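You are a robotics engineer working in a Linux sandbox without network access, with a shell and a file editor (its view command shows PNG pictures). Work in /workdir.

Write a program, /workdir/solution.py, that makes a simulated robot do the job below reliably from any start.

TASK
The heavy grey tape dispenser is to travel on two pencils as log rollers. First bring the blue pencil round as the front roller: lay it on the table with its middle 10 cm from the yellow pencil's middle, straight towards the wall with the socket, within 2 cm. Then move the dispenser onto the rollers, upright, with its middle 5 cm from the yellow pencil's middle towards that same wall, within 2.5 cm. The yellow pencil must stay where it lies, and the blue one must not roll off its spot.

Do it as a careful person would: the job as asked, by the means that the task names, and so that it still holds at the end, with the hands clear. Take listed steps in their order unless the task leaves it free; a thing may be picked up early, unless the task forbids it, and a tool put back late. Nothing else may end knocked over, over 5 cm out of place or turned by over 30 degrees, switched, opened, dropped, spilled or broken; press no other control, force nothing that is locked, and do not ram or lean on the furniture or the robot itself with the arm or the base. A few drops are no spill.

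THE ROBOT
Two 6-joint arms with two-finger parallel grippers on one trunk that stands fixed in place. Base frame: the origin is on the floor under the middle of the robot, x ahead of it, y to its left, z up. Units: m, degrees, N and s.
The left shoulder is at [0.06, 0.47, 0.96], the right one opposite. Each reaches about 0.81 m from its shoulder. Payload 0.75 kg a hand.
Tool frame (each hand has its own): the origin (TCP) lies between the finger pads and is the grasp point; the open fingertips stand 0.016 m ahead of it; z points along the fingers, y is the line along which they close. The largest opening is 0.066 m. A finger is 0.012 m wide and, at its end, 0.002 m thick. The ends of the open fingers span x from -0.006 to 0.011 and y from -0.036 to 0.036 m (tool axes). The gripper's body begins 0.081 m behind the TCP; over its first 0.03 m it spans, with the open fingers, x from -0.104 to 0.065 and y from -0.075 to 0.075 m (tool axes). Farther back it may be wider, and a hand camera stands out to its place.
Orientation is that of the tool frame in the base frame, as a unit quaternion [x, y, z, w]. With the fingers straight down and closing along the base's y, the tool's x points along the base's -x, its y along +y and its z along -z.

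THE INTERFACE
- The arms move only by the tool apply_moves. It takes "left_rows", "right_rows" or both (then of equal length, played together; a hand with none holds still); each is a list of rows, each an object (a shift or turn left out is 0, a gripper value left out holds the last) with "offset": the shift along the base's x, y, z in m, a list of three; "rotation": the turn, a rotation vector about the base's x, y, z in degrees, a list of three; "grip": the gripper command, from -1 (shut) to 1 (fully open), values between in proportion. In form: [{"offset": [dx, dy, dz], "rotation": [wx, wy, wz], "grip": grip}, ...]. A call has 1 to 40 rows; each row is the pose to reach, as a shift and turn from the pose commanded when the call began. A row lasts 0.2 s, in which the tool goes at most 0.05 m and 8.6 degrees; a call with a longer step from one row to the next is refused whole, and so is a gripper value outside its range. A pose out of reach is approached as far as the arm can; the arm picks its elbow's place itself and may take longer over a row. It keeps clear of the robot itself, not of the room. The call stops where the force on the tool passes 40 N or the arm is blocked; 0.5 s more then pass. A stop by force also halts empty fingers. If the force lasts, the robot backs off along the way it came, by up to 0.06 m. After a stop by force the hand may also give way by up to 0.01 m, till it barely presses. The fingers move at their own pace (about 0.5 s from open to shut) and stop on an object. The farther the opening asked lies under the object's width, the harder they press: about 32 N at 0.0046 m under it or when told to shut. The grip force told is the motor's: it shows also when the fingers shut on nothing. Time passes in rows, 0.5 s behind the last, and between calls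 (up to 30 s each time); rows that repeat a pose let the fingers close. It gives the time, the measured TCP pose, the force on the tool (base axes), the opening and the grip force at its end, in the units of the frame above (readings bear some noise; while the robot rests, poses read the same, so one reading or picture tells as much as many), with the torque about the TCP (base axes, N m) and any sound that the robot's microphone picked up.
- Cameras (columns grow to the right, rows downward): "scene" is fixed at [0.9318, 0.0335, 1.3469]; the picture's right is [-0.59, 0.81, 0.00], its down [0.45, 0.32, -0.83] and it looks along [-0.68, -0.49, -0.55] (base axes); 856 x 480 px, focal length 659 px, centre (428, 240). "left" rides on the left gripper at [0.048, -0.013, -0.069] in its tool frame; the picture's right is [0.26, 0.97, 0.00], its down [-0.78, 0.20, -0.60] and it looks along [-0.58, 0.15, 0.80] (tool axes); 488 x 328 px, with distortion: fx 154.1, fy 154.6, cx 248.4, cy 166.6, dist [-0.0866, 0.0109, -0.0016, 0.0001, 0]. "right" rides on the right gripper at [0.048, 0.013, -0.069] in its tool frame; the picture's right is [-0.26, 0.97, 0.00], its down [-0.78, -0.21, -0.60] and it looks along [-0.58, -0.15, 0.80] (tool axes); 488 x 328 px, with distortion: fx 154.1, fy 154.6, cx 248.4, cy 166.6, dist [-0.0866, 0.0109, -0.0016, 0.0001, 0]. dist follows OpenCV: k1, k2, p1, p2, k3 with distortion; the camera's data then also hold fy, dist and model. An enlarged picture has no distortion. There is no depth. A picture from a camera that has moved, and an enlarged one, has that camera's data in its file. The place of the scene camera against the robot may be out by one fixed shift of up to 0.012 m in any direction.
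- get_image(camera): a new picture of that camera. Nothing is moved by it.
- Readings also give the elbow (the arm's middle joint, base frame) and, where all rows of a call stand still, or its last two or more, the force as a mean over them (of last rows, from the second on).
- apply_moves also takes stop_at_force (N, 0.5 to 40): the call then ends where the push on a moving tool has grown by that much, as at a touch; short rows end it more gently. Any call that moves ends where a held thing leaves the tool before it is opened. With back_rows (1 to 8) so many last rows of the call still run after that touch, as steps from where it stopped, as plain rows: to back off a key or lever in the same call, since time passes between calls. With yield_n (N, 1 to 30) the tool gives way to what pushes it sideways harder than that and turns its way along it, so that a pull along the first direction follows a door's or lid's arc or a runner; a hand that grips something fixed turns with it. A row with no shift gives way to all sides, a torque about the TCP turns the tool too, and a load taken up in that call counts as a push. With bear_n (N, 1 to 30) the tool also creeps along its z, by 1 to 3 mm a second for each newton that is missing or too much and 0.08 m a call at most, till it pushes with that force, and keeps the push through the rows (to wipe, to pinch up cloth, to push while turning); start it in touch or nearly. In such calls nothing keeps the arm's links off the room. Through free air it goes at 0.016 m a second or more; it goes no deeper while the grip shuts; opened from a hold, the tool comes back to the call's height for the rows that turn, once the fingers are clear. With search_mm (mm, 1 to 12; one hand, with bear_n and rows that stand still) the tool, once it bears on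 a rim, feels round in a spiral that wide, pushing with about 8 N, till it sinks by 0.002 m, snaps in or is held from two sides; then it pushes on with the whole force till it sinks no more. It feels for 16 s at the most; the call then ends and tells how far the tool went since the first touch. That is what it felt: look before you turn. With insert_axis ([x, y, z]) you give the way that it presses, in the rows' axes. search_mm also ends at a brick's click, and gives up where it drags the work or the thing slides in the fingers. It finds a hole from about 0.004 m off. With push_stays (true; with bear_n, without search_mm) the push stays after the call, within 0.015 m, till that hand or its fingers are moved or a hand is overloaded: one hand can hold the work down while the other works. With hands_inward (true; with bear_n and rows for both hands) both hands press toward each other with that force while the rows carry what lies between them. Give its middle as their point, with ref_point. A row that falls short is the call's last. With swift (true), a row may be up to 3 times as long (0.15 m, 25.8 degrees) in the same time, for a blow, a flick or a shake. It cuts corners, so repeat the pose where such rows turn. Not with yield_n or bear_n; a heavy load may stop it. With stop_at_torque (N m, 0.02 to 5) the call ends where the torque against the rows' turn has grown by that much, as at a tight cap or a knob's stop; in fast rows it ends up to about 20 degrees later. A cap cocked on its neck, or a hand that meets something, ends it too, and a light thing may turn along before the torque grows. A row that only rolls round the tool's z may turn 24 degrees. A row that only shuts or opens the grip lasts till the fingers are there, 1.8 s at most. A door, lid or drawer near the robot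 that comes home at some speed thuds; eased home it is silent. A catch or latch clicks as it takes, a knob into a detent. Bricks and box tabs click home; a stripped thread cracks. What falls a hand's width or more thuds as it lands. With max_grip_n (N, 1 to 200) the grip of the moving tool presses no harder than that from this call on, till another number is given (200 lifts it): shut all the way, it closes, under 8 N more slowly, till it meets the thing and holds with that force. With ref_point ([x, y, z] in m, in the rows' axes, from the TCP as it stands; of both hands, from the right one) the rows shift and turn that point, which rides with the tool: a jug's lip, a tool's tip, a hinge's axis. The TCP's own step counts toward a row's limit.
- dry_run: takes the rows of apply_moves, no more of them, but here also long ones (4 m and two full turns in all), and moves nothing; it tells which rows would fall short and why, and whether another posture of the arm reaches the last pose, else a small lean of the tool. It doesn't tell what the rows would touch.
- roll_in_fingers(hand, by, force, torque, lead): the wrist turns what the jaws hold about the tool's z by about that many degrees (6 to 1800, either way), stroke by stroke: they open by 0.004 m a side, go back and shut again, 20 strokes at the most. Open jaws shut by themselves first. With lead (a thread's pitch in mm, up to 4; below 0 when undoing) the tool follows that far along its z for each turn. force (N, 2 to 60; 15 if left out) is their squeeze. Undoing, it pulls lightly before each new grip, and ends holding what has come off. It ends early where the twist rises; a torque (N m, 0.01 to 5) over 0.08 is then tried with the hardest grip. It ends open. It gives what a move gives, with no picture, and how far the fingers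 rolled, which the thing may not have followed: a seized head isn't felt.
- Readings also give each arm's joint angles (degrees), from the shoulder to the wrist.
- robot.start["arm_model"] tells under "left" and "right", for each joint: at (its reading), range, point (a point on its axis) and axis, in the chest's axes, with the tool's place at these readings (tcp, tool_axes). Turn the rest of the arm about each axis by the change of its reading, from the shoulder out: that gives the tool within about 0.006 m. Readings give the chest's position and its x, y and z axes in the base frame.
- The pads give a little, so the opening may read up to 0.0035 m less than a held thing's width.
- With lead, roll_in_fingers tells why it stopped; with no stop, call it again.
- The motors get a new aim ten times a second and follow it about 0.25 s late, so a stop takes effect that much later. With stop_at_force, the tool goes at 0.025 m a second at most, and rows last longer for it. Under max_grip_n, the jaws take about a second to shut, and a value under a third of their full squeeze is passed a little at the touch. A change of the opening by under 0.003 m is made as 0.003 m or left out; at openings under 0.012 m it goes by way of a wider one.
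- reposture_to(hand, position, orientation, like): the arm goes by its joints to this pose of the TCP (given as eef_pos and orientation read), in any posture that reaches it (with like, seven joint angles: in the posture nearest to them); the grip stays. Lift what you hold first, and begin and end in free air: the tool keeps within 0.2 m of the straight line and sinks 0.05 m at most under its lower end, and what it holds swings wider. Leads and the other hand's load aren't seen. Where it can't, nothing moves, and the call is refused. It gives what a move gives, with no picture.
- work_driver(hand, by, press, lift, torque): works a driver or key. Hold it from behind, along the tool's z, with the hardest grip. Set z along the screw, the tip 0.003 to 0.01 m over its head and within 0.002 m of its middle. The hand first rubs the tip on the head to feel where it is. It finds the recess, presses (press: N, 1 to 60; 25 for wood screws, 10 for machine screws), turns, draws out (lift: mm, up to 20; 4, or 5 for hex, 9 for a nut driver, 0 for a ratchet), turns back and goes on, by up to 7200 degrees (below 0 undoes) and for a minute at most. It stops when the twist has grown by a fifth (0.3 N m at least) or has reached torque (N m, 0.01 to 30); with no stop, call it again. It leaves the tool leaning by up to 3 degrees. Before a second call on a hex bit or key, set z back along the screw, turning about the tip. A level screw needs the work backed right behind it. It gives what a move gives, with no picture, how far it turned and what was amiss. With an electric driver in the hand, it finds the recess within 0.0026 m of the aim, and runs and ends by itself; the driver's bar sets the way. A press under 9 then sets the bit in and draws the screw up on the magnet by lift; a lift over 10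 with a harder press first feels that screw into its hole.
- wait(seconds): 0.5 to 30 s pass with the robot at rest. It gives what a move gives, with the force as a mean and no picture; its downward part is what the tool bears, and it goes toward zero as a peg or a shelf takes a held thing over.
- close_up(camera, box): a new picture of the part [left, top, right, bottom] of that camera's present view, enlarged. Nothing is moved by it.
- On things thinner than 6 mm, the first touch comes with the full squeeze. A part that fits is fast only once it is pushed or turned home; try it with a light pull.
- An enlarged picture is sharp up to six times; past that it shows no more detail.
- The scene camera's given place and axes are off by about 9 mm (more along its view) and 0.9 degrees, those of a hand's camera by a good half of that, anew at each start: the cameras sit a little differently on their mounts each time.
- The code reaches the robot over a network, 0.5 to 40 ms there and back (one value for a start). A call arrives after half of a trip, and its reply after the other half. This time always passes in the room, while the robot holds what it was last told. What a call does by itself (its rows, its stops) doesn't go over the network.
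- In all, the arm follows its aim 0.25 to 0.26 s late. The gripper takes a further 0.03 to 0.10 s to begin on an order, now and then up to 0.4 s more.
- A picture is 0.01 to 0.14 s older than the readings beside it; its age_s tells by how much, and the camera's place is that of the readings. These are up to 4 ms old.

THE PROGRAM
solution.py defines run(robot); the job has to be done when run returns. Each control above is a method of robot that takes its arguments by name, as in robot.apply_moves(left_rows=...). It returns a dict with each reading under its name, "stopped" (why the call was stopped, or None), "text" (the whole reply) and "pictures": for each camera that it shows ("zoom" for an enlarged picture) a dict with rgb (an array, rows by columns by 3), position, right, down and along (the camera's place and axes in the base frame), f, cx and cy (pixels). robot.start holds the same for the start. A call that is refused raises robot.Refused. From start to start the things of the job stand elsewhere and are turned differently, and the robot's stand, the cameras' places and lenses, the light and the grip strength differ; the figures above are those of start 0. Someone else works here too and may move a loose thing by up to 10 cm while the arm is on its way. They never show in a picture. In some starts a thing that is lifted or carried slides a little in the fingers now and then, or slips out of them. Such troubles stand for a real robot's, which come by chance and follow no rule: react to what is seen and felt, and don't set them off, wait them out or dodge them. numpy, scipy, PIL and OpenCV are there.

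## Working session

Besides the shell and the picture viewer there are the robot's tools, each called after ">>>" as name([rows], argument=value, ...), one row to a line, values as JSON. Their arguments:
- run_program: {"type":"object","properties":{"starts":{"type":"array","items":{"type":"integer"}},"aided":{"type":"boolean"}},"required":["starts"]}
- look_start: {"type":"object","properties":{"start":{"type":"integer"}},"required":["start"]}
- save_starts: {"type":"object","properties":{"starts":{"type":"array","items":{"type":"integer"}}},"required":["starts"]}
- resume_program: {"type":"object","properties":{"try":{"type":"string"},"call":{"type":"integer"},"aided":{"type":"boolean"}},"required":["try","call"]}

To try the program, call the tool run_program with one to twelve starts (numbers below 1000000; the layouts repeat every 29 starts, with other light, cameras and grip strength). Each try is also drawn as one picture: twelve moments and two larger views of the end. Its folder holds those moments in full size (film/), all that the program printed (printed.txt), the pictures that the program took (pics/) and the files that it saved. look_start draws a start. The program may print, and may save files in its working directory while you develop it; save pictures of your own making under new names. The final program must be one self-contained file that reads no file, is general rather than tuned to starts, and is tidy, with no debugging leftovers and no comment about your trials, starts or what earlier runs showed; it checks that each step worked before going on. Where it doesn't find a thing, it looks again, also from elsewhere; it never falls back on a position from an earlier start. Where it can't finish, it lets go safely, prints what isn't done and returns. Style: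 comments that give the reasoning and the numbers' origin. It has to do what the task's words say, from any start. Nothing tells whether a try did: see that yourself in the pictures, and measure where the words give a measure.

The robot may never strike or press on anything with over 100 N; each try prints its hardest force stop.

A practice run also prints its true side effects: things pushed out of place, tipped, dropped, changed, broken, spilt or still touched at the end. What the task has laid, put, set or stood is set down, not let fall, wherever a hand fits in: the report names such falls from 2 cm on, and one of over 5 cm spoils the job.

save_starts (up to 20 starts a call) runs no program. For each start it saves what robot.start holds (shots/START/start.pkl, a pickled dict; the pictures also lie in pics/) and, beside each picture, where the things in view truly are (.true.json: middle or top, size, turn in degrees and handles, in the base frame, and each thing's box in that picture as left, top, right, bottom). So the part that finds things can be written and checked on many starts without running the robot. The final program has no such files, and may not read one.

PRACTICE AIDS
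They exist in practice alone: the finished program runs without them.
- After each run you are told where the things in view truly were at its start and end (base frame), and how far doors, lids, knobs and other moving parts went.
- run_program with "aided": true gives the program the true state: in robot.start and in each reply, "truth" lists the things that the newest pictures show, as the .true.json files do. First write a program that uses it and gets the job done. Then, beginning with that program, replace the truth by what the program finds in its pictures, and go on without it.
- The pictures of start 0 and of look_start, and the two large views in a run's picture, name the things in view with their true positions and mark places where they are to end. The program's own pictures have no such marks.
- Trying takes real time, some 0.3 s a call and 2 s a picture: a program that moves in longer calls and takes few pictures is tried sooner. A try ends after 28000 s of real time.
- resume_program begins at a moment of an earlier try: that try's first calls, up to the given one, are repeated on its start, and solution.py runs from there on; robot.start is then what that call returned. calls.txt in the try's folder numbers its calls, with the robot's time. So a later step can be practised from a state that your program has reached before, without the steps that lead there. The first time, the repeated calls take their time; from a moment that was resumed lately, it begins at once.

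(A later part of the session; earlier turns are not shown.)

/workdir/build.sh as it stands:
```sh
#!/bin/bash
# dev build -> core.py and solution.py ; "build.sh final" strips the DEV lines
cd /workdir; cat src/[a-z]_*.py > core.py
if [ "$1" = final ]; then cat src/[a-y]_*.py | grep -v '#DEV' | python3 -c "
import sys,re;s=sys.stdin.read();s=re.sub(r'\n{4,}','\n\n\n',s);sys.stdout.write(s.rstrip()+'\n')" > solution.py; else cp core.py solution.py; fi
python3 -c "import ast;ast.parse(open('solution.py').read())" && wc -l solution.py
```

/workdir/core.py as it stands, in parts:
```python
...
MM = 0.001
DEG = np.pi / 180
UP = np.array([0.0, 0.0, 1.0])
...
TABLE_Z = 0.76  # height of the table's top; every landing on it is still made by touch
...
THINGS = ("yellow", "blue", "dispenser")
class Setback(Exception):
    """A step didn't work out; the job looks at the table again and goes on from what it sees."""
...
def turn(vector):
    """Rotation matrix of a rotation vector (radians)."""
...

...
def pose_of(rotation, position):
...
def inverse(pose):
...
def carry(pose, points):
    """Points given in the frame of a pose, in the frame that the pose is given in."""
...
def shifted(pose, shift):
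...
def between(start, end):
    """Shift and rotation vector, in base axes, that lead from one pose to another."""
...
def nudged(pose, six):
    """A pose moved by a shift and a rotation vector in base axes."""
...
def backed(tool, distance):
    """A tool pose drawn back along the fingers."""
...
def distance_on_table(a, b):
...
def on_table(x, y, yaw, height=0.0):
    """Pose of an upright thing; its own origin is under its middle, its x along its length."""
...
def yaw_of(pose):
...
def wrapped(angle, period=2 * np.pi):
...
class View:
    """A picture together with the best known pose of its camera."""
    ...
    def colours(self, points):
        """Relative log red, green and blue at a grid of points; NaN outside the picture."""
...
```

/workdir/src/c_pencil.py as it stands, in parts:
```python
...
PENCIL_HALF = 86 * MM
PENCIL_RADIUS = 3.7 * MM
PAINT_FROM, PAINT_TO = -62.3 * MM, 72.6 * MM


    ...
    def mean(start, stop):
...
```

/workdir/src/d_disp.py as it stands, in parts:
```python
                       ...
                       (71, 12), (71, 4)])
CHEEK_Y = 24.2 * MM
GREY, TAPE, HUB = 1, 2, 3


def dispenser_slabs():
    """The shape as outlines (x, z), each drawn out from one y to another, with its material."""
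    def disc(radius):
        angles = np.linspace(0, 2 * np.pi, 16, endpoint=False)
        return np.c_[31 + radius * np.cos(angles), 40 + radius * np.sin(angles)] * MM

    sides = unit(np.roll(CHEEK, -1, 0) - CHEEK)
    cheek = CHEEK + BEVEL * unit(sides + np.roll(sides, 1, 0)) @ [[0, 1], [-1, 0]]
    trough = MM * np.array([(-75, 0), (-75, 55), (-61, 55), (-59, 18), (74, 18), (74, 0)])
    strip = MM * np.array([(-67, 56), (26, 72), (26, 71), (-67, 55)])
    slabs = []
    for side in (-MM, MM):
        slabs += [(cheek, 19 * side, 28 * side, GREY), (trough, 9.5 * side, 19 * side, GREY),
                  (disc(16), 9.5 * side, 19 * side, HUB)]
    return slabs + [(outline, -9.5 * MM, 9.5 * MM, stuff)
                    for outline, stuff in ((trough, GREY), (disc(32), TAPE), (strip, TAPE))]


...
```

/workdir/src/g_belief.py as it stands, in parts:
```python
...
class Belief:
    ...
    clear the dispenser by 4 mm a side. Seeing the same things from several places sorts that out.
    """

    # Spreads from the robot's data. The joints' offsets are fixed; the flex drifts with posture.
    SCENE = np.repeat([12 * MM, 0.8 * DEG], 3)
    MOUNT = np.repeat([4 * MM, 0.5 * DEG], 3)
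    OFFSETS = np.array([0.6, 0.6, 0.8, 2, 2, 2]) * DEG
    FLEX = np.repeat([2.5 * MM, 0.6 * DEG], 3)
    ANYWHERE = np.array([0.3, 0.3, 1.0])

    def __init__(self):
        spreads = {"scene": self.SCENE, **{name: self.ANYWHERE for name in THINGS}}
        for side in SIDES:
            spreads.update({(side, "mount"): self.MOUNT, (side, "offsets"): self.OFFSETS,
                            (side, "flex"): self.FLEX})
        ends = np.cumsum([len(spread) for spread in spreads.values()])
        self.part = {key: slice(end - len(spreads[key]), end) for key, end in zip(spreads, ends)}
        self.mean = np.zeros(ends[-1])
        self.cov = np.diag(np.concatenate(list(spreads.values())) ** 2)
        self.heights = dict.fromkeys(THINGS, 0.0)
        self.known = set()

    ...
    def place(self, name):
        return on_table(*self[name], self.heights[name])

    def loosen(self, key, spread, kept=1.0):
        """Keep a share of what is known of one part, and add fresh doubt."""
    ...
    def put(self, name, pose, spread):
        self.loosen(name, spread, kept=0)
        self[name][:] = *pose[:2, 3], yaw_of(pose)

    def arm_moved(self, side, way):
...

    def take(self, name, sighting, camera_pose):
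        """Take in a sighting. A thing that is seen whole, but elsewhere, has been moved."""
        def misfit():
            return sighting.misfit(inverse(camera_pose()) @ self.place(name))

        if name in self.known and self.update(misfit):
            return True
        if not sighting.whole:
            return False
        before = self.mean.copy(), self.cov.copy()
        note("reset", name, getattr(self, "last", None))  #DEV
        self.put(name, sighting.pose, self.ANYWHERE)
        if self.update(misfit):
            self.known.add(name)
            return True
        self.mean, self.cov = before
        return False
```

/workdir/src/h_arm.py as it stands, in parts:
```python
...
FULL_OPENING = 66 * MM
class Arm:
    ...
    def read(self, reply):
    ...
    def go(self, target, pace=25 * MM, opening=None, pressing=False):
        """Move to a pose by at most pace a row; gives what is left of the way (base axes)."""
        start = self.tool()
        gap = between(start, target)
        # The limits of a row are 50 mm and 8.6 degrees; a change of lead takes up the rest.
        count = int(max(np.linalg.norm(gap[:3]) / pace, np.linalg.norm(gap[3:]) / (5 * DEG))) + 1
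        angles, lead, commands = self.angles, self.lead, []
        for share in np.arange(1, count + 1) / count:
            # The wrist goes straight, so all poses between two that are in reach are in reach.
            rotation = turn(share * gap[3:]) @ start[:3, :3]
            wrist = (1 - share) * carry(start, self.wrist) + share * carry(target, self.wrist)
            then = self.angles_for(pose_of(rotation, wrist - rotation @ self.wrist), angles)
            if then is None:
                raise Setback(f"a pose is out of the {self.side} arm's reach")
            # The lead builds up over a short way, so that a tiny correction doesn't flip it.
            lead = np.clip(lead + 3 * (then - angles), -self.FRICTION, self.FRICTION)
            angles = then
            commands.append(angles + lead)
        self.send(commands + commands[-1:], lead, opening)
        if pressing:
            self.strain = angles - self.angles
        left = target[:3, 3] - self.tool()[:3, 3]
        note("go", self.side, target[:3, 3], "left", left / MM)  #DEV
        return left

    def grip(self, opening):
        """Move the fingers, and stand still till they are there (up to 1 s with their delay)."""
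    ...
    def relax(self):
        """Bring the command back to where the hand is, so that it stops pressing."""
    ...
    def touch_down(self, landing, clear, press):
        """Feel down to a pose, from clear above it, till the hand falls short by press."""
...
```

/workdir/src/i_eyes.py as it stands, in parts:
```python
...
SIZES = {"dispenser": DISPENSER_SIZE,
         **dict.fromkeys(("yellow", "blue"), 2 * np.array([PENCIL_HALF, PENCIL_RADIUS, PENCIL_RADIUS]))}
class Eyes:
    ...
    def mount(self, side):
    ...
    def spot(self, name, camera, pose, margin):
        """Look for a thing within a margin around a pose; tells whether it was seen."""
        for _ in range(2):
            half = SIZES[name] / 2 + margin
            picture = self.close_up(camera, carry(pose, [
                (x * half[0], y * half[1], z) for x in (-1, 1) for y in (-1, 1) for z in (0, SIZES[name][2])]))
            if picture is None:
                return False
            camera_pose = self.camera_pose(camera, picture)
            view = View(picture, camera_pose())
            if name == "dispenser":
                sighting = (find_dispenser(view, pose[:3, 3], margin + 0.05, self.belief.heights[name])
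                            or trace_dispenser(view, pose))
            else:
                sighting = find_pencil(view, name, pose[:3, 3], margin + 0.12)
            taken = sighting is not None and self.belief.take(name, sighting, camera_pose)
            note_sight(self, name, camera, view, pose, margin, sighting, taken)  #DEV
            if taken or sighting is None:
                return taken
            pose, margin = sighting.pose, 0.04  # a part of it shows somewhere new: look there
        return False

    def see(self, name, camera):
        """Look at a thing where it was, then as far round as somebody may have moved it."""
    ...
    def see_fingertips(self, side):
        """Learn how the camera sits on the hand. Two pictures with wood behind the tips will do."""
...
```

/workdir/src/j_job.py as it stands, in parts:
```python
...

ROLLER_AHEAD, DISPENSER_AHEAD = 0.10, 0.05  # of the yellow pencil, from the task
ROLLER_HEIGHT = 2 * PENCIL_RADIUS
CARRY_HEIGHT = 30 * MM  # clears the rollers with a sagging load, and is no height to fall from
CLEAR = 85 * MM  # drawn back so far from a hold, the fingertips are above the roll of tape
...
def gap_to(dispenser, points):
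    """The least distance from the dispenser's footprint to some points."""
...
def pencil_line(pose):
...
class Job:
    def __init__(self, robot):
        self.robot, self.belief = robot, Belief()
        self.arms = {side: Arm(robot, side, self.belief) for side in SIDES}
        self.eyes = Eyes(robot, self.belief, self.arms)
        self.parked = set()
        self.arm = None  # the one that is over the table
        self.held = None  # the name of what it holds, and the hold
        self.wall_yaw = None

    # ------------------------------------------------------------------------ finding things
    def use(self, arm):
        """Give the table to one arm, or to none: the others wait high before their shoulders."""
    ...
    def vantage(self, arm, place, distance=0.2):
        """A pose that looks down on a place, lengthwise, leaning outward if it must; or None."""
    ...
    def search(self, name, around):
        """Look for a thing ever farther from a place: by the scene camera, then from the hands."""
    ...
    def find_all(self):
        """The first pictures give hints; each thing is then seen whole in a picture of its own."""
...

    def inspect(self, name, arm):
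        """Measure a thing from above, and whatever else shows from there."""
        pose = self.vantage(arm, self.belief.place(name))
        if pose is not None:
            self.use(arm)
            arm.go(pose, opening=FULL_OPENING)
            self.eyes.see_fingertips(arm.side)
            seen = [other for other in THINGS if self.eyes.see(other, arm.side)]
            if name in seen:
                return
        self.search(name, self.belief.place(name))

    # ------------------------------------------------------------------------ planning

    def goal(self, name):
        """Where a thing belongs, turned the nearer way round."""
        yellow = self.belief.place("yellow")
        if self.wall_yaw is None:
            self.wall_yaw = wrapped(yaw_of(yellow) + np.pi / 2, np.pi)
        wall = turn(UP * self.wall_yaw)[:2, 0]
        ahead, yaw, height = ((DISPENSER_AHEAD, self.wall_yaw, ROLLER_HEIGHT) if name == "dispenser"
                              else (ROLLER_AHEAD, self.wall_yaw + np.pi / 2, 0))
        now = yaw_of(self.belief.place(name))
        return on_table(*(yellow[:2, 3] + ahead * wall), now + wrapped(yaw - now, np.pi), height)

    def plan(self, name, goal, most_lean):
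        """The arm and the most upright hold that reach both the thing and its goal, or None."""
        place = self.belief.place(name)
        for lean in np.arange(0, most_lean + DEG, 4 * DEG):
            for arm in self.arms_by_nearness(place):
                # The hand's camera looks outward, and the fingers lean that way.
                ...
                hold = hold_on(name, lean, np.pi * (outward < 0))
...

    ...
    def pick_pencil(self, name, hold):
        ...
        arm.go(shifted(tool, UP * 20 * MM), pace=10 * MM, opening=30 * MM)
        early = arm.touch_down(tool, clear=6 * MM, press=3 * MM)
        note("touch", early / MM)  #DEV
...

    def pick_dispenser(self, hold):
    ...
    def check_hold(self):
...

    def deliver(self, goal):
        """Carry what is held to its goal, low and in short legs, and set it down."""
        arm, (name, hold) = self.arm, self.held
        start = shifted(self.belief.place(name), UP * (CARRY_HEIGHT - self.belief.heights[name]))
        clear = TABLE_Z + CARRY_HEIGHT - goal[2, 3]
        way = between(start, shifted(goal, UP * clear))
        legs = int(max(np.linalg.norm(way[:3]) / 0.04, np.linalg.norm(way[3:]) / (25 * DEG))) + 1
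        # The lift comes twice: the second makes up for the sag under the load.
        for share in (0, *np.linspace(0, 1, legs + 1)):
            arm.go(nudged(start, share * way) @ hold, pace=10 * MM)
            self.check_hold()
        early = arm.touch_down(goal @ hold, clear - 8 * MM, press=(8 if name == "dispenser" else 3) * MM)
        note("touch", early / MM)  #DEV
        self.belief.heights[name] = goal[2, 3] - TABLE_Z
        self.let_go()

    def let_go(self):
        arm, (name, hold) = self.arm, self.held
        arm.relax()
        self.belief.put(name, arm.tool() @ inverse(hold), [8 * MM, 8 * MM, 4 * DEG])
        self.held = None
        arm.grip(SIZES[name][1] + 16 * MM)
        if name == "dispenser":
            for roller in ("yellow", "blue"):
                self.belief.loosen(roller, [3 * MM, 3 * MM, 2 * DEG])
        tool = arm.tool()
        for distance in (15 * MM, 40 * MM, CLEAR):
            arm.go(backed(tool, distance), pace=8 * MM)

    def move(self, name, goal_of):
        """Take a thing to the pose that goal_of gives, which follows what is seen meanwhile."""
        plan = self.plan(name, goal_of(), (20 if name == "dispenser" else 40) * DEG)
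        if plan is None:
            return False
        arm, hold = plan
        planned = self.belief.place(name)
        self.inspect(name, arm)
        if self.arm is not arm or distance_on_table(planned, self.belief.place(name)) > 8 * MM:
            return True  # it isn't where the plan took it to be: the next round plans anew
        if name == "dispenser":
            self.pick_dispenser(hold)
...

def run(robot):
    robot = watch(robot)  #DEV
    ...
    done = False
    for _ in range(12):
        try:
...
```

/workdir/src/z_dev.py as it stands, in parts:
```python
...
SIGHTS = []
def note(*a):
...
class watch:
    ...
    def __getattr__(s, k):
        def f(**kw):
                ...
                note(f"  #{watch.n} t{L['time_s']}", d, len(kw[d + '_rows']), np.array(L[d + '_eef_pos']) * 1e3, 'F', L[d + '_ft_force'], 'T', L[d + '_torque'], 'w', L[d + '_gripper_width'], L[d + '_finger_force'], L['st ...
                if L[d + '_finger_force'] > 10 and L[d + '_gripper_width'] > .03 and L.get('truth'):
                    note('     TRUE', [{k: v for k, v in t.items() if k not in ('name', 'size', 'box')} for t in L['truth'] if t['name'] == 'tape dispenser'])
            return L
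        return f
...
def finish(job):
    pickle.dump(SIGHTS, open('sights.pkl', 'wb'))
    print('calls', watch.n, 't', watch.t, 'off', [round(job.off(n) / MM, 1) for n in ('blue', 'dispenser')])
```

View /workdir/pics/a.png

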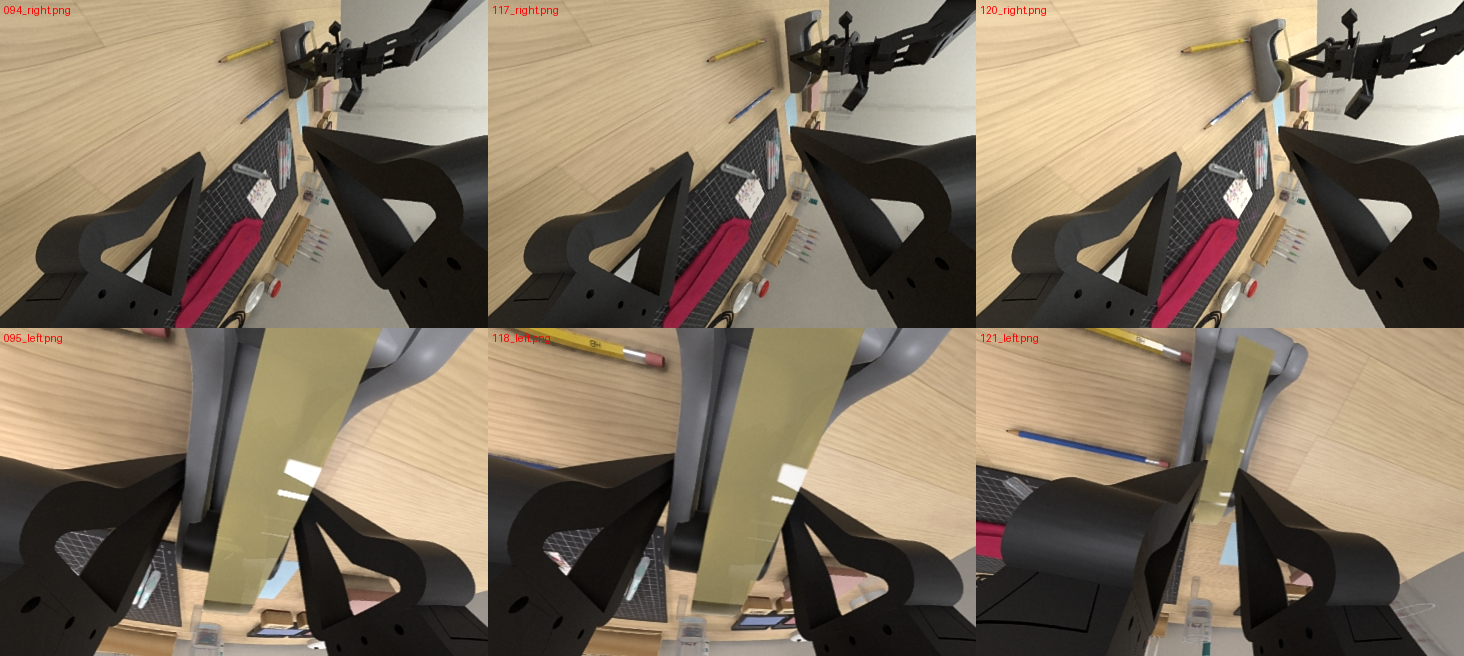

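```bash
cd /workdir
python3 - <<'E'
import re
def sub(f,a,b,n=1):
    s=open(f).read(); assert a in s,(f,a); open(f,'w').write(s.replace(a,b,n))
# belief: six numbers a thing, and the yellow pencil's home
f='src/g_belief.py'
sub(f,'''    ANYWHERE = np.array([0.3, 0.3, 1.0])
''','''    # A place is x, y, yaw, height and two tilts. At first all things lie flat on the table;
    # one that has fallen may lie on a pencil, 7 mm up on one side.
    FLAT = np.array([0.3, 0.3, 1, 0.3 * MM, 0.2 * DEG, 0.2 * DEG])
    ASKEW = np.array([0.3, 0.3, 1, 4 * MM, 3 * DEG, 2 * DEG])
''')
sub(f,"{name: self.ANYWHERE for name in THINGS}","dict.fromkeys((*THINGS, \"home\"), self.FLAT)")
sub(f,"        self.heights = dict.fromkeys(THINGS, 0.0)\n","")
sub(f,"        return on_table(*self[name], self.heights[name])","        return on_table(*self[name][:4]) @ pose_of(turn([*self[name][4:], 0]), 0)")
sub(f,"        self[name][:] = *pose[:2, 3], yaw_of(pose)\n",'''        self[name][:4] = *pose[:2, 3], yaw_of(pose), np.clip(pose[2, 3] - TABLE_Z, 0, ROLLER_HEIGHT)

    def mark_home(self):
        """Remember where the yellow pencil lies, with all that its place depends on."""
        yellow, home = self.part["yellow"], self.part["home"]
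        self.mean[home] = self.mean[yellow]
        self.cov[home] = self.cov[yellow]
        self.cov[:, home] = self.cov[:, yellow]
        self.loosen("home", np.full(6, 0.1 * MM))
''')
sub(f,"        self.put(name, sighting.pose, self.ANYWHERE)\n",'''        self.put(name, on_table(*sighting.pose[:2, 3], yaw_of(sighting.pose)),
                 self.ASKEW if name in self.known else self.FLAT)
''')
sub(f,'''    def take(self, name, sighting, camera_pose):
        """Take in a sighting. A thing that is seen whole, but elsewhere, has been moved."""''','''    def take(self, name, sighting, camera_pose, beyond_doubt):
        """Take in a sighting. A thing that is seen beyond doubt, but elsewhere, has been moved."""''')
sub(f,"        if not sighting.whole:\n","        if not beyond_doubt:\n")
sub('src/c_pencil.py',"PENCIL_RADIUS = 3.7 * MM\n","PENCIL_RADIUS = 3.7 * MM\nROLLER_HEIGHT = 2 * PENCIL_RADIUS\n")
f='src/h_arm.py'
sub(f,'''        start = self.tool()
        gap =''','''        angles, lead, commands = self.angles + self.strain, self.lead, []
        start = self.tool(angles)
        gap =''')
sub(f,"        angles, lead, commands = self.angles, self.lead, []\n","")
f='src/i_eyes.py'
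sub(f,"self.belief.heights[name])","pose[2, 3] - TABLE_Z)")
sub(f,"        for _ in range(2):\n            half","        for again in (False, True):\n            half")
sub(f,"self.belief.take(name, sighting, camera_pose)","self.belief.take(\n                name, sighting, camera_pose, sighting.whole or again and name in self.belief.known)")
s=open('src/d_disp.py').read()
s+='''def tape_widths(view, pose):
    """Two points along the strip of tape, and how wide it looks in the plane it should be in."""
    x, y = np.meshgrid(np.linspace(-42, 8, 14) * MM, np.arange(-25, 25, 0.1) * MM, indexing="ij")
    grid = np.stack([x, y, np.interp(x, *STRIP[:2].T)], -1)
    red, green, blue = view.colours(carry(pose, grid))
    # The tape is 0.1 greener than the wood. Glints eat into it, so the wider lines count.
    widths = ((green - red > 0.05) & (green - blue > -0.05) & (green > -1.2)).sum(1) * 0.1 * MM
    return grid.reshape(2, -1, 3).mean(1), np.percentile(widths.reshape(2, -1), 65, axis=1)


'''
s=s.replace("    strip = MM * np.array([(-67, 56), (26, 72), (26, 71), (-67, 55)])\n","").replace("(strip, TAPE)","(STRIP, TAPE)")
s=s.replace("CHEEK_Y = 24.2 * MM\n","CHEEK_Y = 24.2 * MM\nSTRIP = MM * np.array([(-67, 56), (26, 72), (26, 71), (-67, 55)])  # the tape, from cutter to roll\n")
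open('src/d_disp.py','w').write(s)
s=open(f).read().rstrip()+'''

    def tape_in_hand(self, side, hold):
        picture = self.robot.get_image(camera=side)["pictures"][side]
        SIGHTS.append(dict(n=watch.n, name="tape", pic=picture, cam=hold @ self.mount(side)))  #DEV
        return tape_widths(View(picture, hold @ self.mount(side)), np.eye(4))

    def slid(self, side, hold, first_widths):
        """How far the held dispenser has sunk in the fingers, and by what angle it has swung.

        Its tape runs some 3 cm under the lens, so its width in the picture is a fine gauge.
        """
        points, widths = self.tape_in_hand(side, hold)
        lens = (hold @ self.mount(side))[:3, 3]
        now = lens + (points - lens) * (first_widths / np.maximum(widths, MM))[:, None]
        (slope, height), (new_slope, new_height) = (np.polyfit(p[:, 0], p[:, 2], 1) for p in (points, now))
        note("slid", widths / MM, (height - new_height) / MM, (np.arctan(slope) - np.arctan(new_slope)) / DEG)  #DEV
        return height - new_height, np.arctan(slope) - np.arctan(new_slope)


'''
open(f,'w').write(s)

f='src/j_job.py'
sub(f,"ROLLER_HEIGHT = 2 * PENCIL_RADIUS\n","")
sub(f,"        self.wall_yaw = None\n","        self.unchecked = set()  # things that may have moved since they were last seen\n        self.home_is_fixed = False\n")
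s=open(f).read()
a=s.index("    def inspect(");b=s.index("    def plan(")
s=s[:a]+'''    def inspect(self, name, arm):
        """Measure a thing from above, and whatever else shows from there."""
        pose, seen = self.vantage(arm, self.belief.place(name)), set()
        if pose is not None:
            self.use(arm)
            arm.go(pose, opening=FULL_OPENING)
            self.eyes.see_fingertips(arm.side)
            seen = {other for other in THINGS if self.eyes.see(other, arm.side)}
        if name not in seen:
            self.search(name, self.belief.place(name))
        self.unchecked -= seen | {name}

    # ------------------------------------------------------------------------ planning

    def goal(self, name):
        """Where a thing belongs, turned the nearer way round."""
        if not self.home_is_fixed:
            self.belief.mark_home()
        home = self.belief.place("home")
        wall = wrapped(yaw_of(home) + np.pi / 2, np.pi)
        yaw, height = (wall, ROLLER_HEIGHT) if name == "dispenser" else (wall + np.pi / 2, 0)
        now = yaw_of(self.belief.place(name))
        middle = home[:3, 3] + AHEAD[name] * turn(UP * wall)[:, 0]
        return on_table(*middle[:2], now + wrapped(yaw - now, np.pi), height)

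'''+s[b:]
s=s.replace("ROLLER_AHEAD, DISPENSER_AHEAD = 0.10, 0.05  # of the yellow pencil, from the task",'AHEAD = {"yellow": 0.0, "blue": 0.10, "dispenser": 0.05}  # towards the wall, from the task')
a=s.index("    def deliver(");b=s.index("def run(")
s=s[:a]+'''    def deliver(self, goal):
        """Carry what is held to its goal, low and in short legs, and set it down."""
        arm, (name, first_hold) = self.arm, self.held
        heavy = name == "dispenser"
        first_widths = self.eyes.tape_in_hand(arm.side, first_hold)[1] if heavy else None
        start, end = (on_table(*pose[:2, 3], yaw_of(pose), CARRY_HEIGHT)
                      for pose in (self.belief.place(name), goal))
        way = between(start, end)
        legs = int(max(np.linalg.norm(way[:3]) / (0.012 if heavy else 0.04), np.linalg.norm(way[3:]) / (25 * DEG))) + 1
        # The lift comes twice: the second makes up for the sag under the load.
        for share in (0, *np.linspace(0, 1, legs + 1)):
            arm.go(nudged(start, share * way) @ self.held[1], pace=(6 if heavy else 10) * MM)
            self.check_hold()
            if heavy:
                sunk, swung = self.eyes.slid(arm.side, first_hold, first_widths)
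                if sunk > 15 * MM or abs(swung) > 15 * DEG:
                    raise Setback("the dispenser is sliding out of the fingers")
                self.held = name, shifted(first_hold, UP * sunk)
        self.set_down(goal)

    def set_down(self, place):
        arm, (name, hold) = self.arm, self.held
        early = arm.touch_down(place @ hold, arm.tool()[2, 3] - (place @ hold)[2, 3] - 6 * MM,
                               press=(12 if name == "dispenser" else 5) * MM)
        note("touch", early / MM)  #DEV
        self.let_go(place[2, 3])

    def let_go(self, level):
        arm, (name, hold) = self.arm, self.held
        arm.relax()
        place = arm.tool() @ inverse(hold)
        place[2, 3] = level
        self.belief.put(name, place, [8 * MM, 8 * MM, 4 * DEG, MM, DEG, DEG])
        self.held = None
        arm.grip(SIZES[name][1] + 16 * MM)
        if name == "dispenser":
            for roller in ("yellow", "blue"):
                self.belief.loosen(roller, [3 * MM, 3 * MM, 2 * DEG, 0, 0, 0])
        tool = arm.tool()
        for distance in (15 * MM, 40 * MM, CLEAR):
            arm.go(backed(tool, distance), pace=8 * MM)

    def move(self, name, goal_of):
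        """Take a thing to the pose that goal_of gives, which follows what is seen meanwhile."""
        plan = self.plan(name, goal_of(), (20 if name == "dispenser" else 40) * DEG)
        if plan is None:
            return False
        arm, hold = plan
        planned = self.belief.place(name)
        self.inspect(name, arm)
        if self.arm is not arm or distance_on_table(planned, self.belief.place(name)) > 8 * MM:
            return True  # it isn't where the plan took it to be: the next round plans anew
        self.unchecked |= {name}
        if name == "dispenser":
            self.home_is_fixed = True
            self.unchecked |= set(THINGS)
            self.pick_dispenser(hold)
        else:
            self.pick_pencil(name, hold)
        self.deliver(goal_of())
        return True

    def recover(self):
        arm = self.arm
        if arm is None:
            return
        if self.held:
            name, hold = self.held
            try:
                self.check_hold()
                place = arm.tool() @ inverse(hold)
                place[2, 3] = TABLE_Z
                self.set_down(place)
            except Setback:
                self.let_go(TABLE_Z)
        elif arm.tool()[2, 3] < TABLE_Z + 0.09:
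            arm.go(backed(arm.tool(), TABLE_Z + 0.11 - arm.tool()[2, 3]), pace=10 * MM)

    def off(self, name):
        return distance_on_table(self.belief.place(name), self.goal(name))

    def lay(self, name):
        dispenser, place, goal = self.belief.place("dispenser"), self.belief.place(name), self.goal(name)
        way = [pencil_line(nudged(place, share * between(place, goal))) for share in np.linspace(0, 1, 20)]
        if gap_to(dispenser, way) < 4 * MM:
            aside = self.goal("dispenser")
            aside = aside @ pose_of(np.eye(3), [0, 0.15 * self.dispenser_side, -ROLLER_HEIGHT])
            self.shift_dispenser(lambda: aside)
        elif not self.move(name, lambda: self.goal(name)):
            raise Setback(f"the {name} pencil is out of reach")

    def shift_dispenser(self, goal_of):
        goal = goal_of()
        near = goal[:3, 1] * np.sign(carry(inverse(goal), self.belief.place("dispenser")[:3, 3])[1])
        if not any(self.move("dispenser", lambda: shifted(goal_of(), near * short))
                   for short in np.array([0, 6, 20, 35, 45, 55]) * MM):
            raise Setback("the dispenser is out of reach")

    def step(self):
        """Do the first thing that is still to be done; tells whether there was none."""
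        if len(self.belief.known) < len(THINGS):
            self.find_all()
            self.dispenser_side = np.sign(carry(inverse(self.goal("dispenser")), self.belief.place("dispenser")[:3, 3])[1])
        for name in reversed(THINGS):
            if name in self.unchecked:
                self.inspect(name, self.arm)
        note("STATE", np.array([self.off(n) for n in THINGS]) / MM)  #DEV
        if self.off("yellow") > 9 * MM:
            self.lay("yellow")
        elif self.off("blue") > (14 if self.home_is_fixed else 9) * MM:
            self.lay("blue")
        elif self.off("dispenser") > 14 * MM:
            self.shift_dispenser(lambda: self.goal("dispenser"))
        else:
            return True
        return False


'''+s[b:]
s=s.replace("press=3 * MM)","press=4 * MM)").replace("range(12)","range(20)")
open(f,'w').write(s)
sub('src/z_dev.py',"""                if L[d + '_finger_force'] > 10 and L[d + '_gripper_width'] > .03 and L.get('truth'):
                    note('     TRUE', [{k: v for k, v in t.items() if k not in ('name', 'size', 'box')} for t in L['truth'] if t['name'] == 'tape dispenser'])
""","""                watch.hold = L[d + '_finger_force'] > 10 and L[d + '_gripper_width'] > .03
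            if k == 'get_image' and getattr(watch, 'hold', 0) and L.get('truth'):
                note('     TRUE', [(t['centre'], t['yaw'], t.get('tilt'), t.get('foot_top_z')) for t in L['truth'] if t['name'] == 'tape dispenser'])
""")
sub('src/z_dev.py',"[round(job.off(n) / MM, 1) for n in ('blue', 'dispenser')]","[round(float(job.off(n)) / MM, 1) for n in THINGS]")
E
./build.sh; ls runs/006_start2; head -c 600 runs/006_start2/calls.txt
```

```text
1243 solution.py
calls.txt
dev.txt
film
film.png
pics
printed.txt
sights.pkl
solution.py
1 3.6 s apply_moves
2 6.7 s apply_moves
3 6.7 s get_image
4 7.1 s close_up
5 7.4 s close_up
6 9.1 s close_up
7 14.8 s apply_moves
8 14.8 s get_image
9 14.8 s close_up
10 14.9 s close_up
11 15.0 s close_up
12 16.8 s apply_moves
13 16.8 s get_image
14 16.8 s close_up
15 16.9 s close_up
16 16.9 s close_up
17 19.9 s apply_moves
18 19.9 s get_image
19 19.9 s close_up
20 21.5 s apply_moves
21 21.5 s get_image
22 21.5 s close_up
23 22.7 s apply_moves
24 23.8 s apply_moves
25 24.8 s apply_moves
26 25.7 s apply_moves
27 26.6 s apply_moves
28 27.3 s apply_moves
29 28.8 s apply_moves
30 30.1 s apply_move
```

>>> run_program(starts=[2,0,1,27], aided=true)

```text
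start 2: the program crashed; ended at 7 s after 4 calls; force stops 0; side effects: none; picture: runs/008_start2/film.png
truly, at the start (base frame, m): pencil middle [0.399, -0.14, 0.764], turned -90.0 degrees; table front strip top [0.325, -0.17, 0.76], turned -90.0 degrees; tape dispenser middle [0.381, 0.13, 0.796], turned 0.0 degrees; pencil middle [0.322, -0.006, 0.764], turned -90.0 degrees; blue card middle [0.535, 0.185, 0.76], its own corners [[0.476, 0.222, 0.76], [0.481, 0.14, 0.76], [0.594, 0.148, 0.76], [0.589, 0.23, 0.76]], 100% lying open; water brush middle [0.514, -0.119, 0.772], turned 147.0 degrees; pen cap middle [0.536, 0.046, 0.771], turned -105.0 degrees; gift box lid middle [0.535, 0.33, 0.788], turned -94.0 degrees; blank white card middle [0.517, -0.366, 0.765], its own corners [[0.475, -0.422, 0.765], [0.557, -0.423, 0.765], [0.559, -0.31, 0.765], [0.477, -0.309, 0.765]], 100% lying open; gift box middle [0.535, 0.33, 0.776], turned -94.0 degrees; harbour brush pen middle [0.588, 0.03, 0.77], turned -105.0 degrees; lagoon brush pen middle [0.606, 0.037, 0.77], turned 72.0 degrees; flamingo card middle [0.619, -0.098, 0.765], its own corners [[0.557, -0.065, 0.765], [0.568, -0.147, 0.765], [0.68, -0.131, 0.765], [0.669, -0.05, 0.765]], 100% lying open; terry cloth middle [0.644, -0.268, 0.772], its own corners [[0.656, -0.173, 0.768], [0.629, -0.319, 0.768], [0.631, -0.402, 0.772], [0.604, -0.191, 0.781]], 52% lying open; glass craft mat middle [0.65, -0.171, 0.762], turned -90.0 degrees; rubber stamp middle [0.655, 0.26, 0.772], turned -96.0 degrees
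truly, at the end (base frame, m): pencil middle [0.399, -0.14, 0.764], turned -90.0 degrees; table front strip top [0.325, -0.17, 0.76], turned -90.0 degrees; tape dispenser middle [0.381, 0.13, 0.796], turned 0.0 degrees; pencil middle [0.322, -0.006, 0.764], turned -90.0 degrees; tumbler middle [0.54, 0.47, 0.806], turned -90.0 degrees; sponge middle [0.53, -0.525, 0.776]; blank white card middle [0.517, -0.366, 0.765], its own corners [[0.475, -0.422, 0.765], [0.557, -0.423, 0.765], [0.559, -0.31, 0.765], [0.477, -0.309, 0.765]], 100% lying open; gift box lid middle [0.535, 0.33, 0.788], turned -94.0 degrees; gift box middle [0.535, 0.33, 0.776], turned -94.0 degrees; measuring jug middle [0.67, 0.58, 0.832], turned 10.0 degrees
Traceback (most recent call last):
  File "solution.py", line 1200, in run
    done = job.step()
  File "solution.py", line 1175, in step
    self.find_all()
    ~~~~~~~~~~~~~^^
  File "solution.py", line 983, in find_all
    if self.eyes.spot(name, "scene", hints[name], 0.04):
       ~~~~~~~~~~~~~~^^^^^^^^^^^^^^^^^^^^^^^^^^^^^^^^^^
  File "solution.py", line 849, in spot
    note_sight(self, name, camera, view, pose, margin, sighting, taken)  #DEV
    ~~~~~~~~~~^^^^^^^^^^^^^^^^^^^^^^^^^^^^^^^^^^^^^^^^^^^^^^^^^^^^^^^^^
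  File "solution.py", line 1239, in note_sight
    note(f'see #{watch.n}', name, camera, margin, 'NONE' if g is None else ('whole' if g.whole else 'part') + ('' if taken else ' REJECTED'), b[name] * [1e3, 1e3, 1 / DEG] if taken else '', getattr(b, 'last', '') if g else '', 'err', err)
                                                                                                                                              ~~~~~~~~^~~~~~~~~~~~~~~~~~~~~
ValueError: operands could not be broadcast together with shapes (6,) (3,)

start 0: the program crashed; ended at 7 s after 4 calls; force stops 0; side effects: none; picture: runs/008_start0/film.png
truly, at the start (base frame, m): pencil middle [0.42, -0.776, 0.764], turned -135.0 degrees; table front strip top [0.392, -0.704, 0.76], turned -135.0 degrees; tape dispenser middle [0.689, -0.421, 0.796], turned -45.0 degrees; pencil middle [0.507, -0.575, 0.764], turned -135.0 degrees
truly, at the end (base frame, m): pencil middle [0.42, -0.776, 0.764], turned -135.0 degrees; table front strip top [0.392, -0.704, 0.76], turned -135.0 degrees; tape dispenser middle [0.689, -0.421, 0.796], turned -45.0 degrees; pencil middle [0.507, -0.575, 0.764], turned -135.0 degrees
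Traceback (most recent call last):
  File "solution.py", line 1200, in run
    done = job.step()
  File "solution.py", line 1175, in step
    self.find_all()
    ~~~~~~~~~~~~~^^
  File "solution.py", line 983, in find_all
    if self.eyes.spot(name, "scene", hints[name], 0.04):
       ~~~~~~~~~~~~~~^^^^^^^^^^^^^^^^^^^^^^^^^^^^^^^^^^
  File "solution.py", line 849, in spot
    note_sight(self, name, camera, view, pose, margin, sighting, taken)  #DEV
    ~~~~~~~~~~^^^^^^^^^^^^^^^^^^^^^^^^^^^^^^^^^^^^^^^^^^^^^^^^^^^^^^^^^
  File "solution.py", line 1239, in note_sight
    note(f'see #{watch.n}', name, camera, margin, 'NONE' if g is None else ('whole' if g.whole else 'part') + ('' if taken else ' REJECTED'), b[name] * [1e3, 1e3, 1 / DEG] if taken else '', getattr(b, 'last', '') if g else '', 'err', err)
                                                                                                                                              ~~~~~~~~^~~~~~~~~~~~~~~~~~~~~
ValueError: operands could not be broadcast together with shapes (6,) (3,)

start 1: the program crashed; ended at 7 s after 4 calls; force stops 0; side effects: none; picture: runs/008_start1/film.png
truly, at the start (base frame, m): pencil middle [0.401, -0.181, 0.764], turned -90.0 degrees; table front strip top [0.325, -0.17, 0.76], turned -90.0 degrees; tape dispenser middle [0.343, 0.127, 0.796], turned 0.0 degrees; pencil middle [0.321, -0.034, 0.764], turned -90.0 degrees; water brush middle [0.514, -0.119, 0.772], turned 147.0 degrees; brush head middle [0.57, -0.078, 0.772], turned 151.0 degrees; pen cap middle [0.536, 0.046, 0.771], turned -105.0 degrees; blue card middle [0.535, 0.185, 0.76], its own corners [[0.476, 0.222, 0.76], [0.481, 0.14, 0.76], [0.594, 0.148, 0.76], [0.589, 0.23, 0.76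]], 100% lying open; blank white card middle [0.517, -0.366, 0.765], its own corners [[0.475, -0.422, 0.765], [0.557, -0.423, 0.765], [0.559, -0.31, 0.765], [0.477, -0.309, 0.765]], 100% lying open; flamingo card middle [0.619, -0.098, 0.765], its own corners [[0.557, -0.065, 0.765], [0.568, -0.147, 0.765], [0.68, -0.131, 0.765], [0.669, -0.05, 0.765]], 100% lying open; gift box lid middle [0.535, 0.33, 0.788], turned -94.0 degrees; terry cloth middle [0.644, -0.268, 0.772], its own corners [[0.656, -0.173, 0.768], [0.629, -0.319, 0.768], [0.631, -0.402, 0.772], [0.604, -0.191, 0.781]], 52% lying open; glass craft mat middle [0.65, -0.171, 0.762], turned -90.0 degrees; harbour brush pen middle [0.588, 0.03, 0.77], turned -105.0 degrees; melon brush pen middle [0.599, -0.014, 0.77], turned -103.0 degrees; gift box middle [0.535, 0.33, 0.776], turned -94.0 degrees
truly, at the end (base frame, m): pencil middle [0.401, -0.181, 0.764], turned -90.0 degrees; table front strip top [0.325, -0.17, 0.76], turned -90.0 degrees; tape dispenser middle [0.343, 0.127, 0.796], turned 0.0 degrees; pencil middle [0.321, -0.034, 0.764], turned -90.0 degrees; sponge middle [0.53, -0.525, 0.776]; blank white card middle [0.517, -0.366, 0.765], its own corners [[0.475, -0.422, 0.765], [0.557, -0.423, 0.765], [0.559, -0.31, 0.765], [0.477, -0.309, 0.765]], 100% lying open; gift box lid middle [0.535, 0.33, 0.788], turned -94.0 degrees; gift box middle [0.535, 0.33, 0.776], turned -94.0 degrees; measuring jug middle [0.67, 0.58, 0.832], turned 10.0 degrees
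Traceback (most recent call last):
  File "solution.py", line 1200, in run
    done = job.step()
  File "solution.py", line 1175, in step
    self.find_all()
    ~~~~~~~~~~~~~^^
  File "solution.py", line 983, in find_all
    if self.eyes.spot(name, "scene", hints[name], 0.04):
       ~~~~~~~~~~~~~~^^^^^^^^^^^^^^^^^^^^^^^^^^^^^^^^^^
  File "solution.py", line 849, in spot
    note_sight(self, name, camera, view, pose, margin, sighting, taken)  #DEV
    ~~~~~~~~~~^^^^^^^^^^^^^^^^^^^^^^^^^^^^^^^^^^^^^^^^^^^^^^^^^^^^^^^^^
  File "solution.py", line 1239, in note_sight
    note(f'see #{watch.n}', name, camera, margin, 'NONE' if g is None else ('whole' if g.whole else 'part') + ('' if taken else ' REJECTED'), b[name] * [1e3, 1e3, 1 / DEG] if taken else '', getattr(b, 'last', '') if g else '', 'err', err)
                                                                                                                                              ~~~~~~~~^~~~~~~~~~~~~~~~~~~~~
ValueError: operands could not be broadcast together with shapes (6,) (3,)

start 27: the program crashed; ended at 7 s after 4 calls; force stops 0; side effects: none; picture: runs/008_start27/film.png
truly, at the start (base frame, m): pencil middle [0.447, -0.183, 0.764], turned -90.0 degrees; table front strip top [0.375, -0.22, 0.76], turned -90.0 degrees; tape dispenser middle [0.351, 0.159, 0.796], turned 0.0 degrees; pencil middle [0.356, -0.087, 0.764], turned -90.0 degrees; water brush middle [0.564, -0.169, 0.772], turned 147.0 degrees; blank white card middle [0.567, -0.416, 0.765], its own corners [[0.525, -0.472, 0.765], [0.607, -0.473, 0.765], [0.609, -0.36, 0.765], [0.527, -0.359, 0.765]], 100% lying open; terry cloth middle [0.694, -0.318, 0.772], its own corners [[0.706, -0.223, 0.768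], [0.679, -0.369, 0.768], [0.681, -0.452, 0.772], [0.654, -0.241, 0.781]], 52% lying open; flamingo card middle [0.669, -0.148, 0.765], its own corners [[0.607, -0.115, 0.765], [0.618, -0.197, 0.765], [0.73, -0.181, 0.765], [0.719, -0.1, 0.765]], 100% lying open; glass craft mat middle [0.7, -0.221, 0.762], turned -90.0 degrees; pen cap middle [0.586, -0.004, 0.771], turned -105.0 degrees; blue card middle [0.585, 0.135, 0.76], its own corners [[0.526, 0.172, 0.76], [0.531, 0.09, 0.76], [0.644, 0.098, 0.76], [0.639, 0.18, 0.76]], 100% lying open; melon brush pen middle [0.649, -0.064, 0.77], turned -103.0 degrees; sponge middle [0.58, -0.575, 0.776]; rosehip brush pen middle [0.659, -0.053, 0.77], turned 74.0 degrees; harbour brush pen middle [0.638, -0.02, 0.77], turned -105.0 degrees; foxglove brush pen middle [0.663, -0.04, 0.77], turned -95.0 degrees
truly, at the end (base frame, m): pencil middle [0.447, -0.183, 0.764], turned -90.0 degrees; table front strip top [0.375, -0.22, 0.76], turned -90.0 degrees; tape dispenser middle [0.351, 0.159, 0.796], turned 0.0 degrees; pencil middle [0.356, -0.087, 0.764], turned -90.0 degrees; blank white card middle [0.567, -0.416, 0.765], its own corners [[0.525, -0.472, 0.765], [0.607, -0.473, 0.765], [0.609, -0.36, 0.765], [0.527, -0.359, 0.765]], 100% lying open; sponge middle [0.58, -0.575, 0.776]; gift box lid middle [0.585, 0.28, 0.788], turned -94.0 degrees; gift box middle [0.585, 0.28, 0.776], turned -94.0 degrees
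Traceback (most recent call last):
  File "solution.py", line 1200, in run
    done = job.step()
  File "solution.py", line 1175, in step
    self.find_all()
    ~~~~~~~~~~~~~^^
  File "solution.py", line 983, in find_all
    if self.eyes.spot(name, "scene", hints[name], 0.04):
       ~~~~~~~~~~~~~~^^^^^^^^^^^^^^^^^^^^^^^^^^^^^^^^^^
  File "solution.py", line 849, in spot
    note_sight(self, name, camera, view, pose, margin, sighting, taken)  #DEV
    ~~~~~~~~~~^^^^^^^^^^^^^^^^^^^^^^^^^^^^^^^^^^^^^^^^^^^^^^^^^^^^^^^^^
  File "solution.py", line 1239, in note_sight
    note(f'see #{watch.n}', name, camera, margin, 'NONE' if g is None else ('whole' if g.whole else 'part') + ('' if taken else ' REJECTED'), b[name] * [1e3, 1e3, 1 / DEG] if taken else '', getattr(b, 'last', '') if g else '', 'err', err)
                                                                                                                                              ~~~~~~~~^~~~~~~~~~~~~~~~~~~~~
ValueError: operands could not be broadcast together with shapes (6,) (3,)
```

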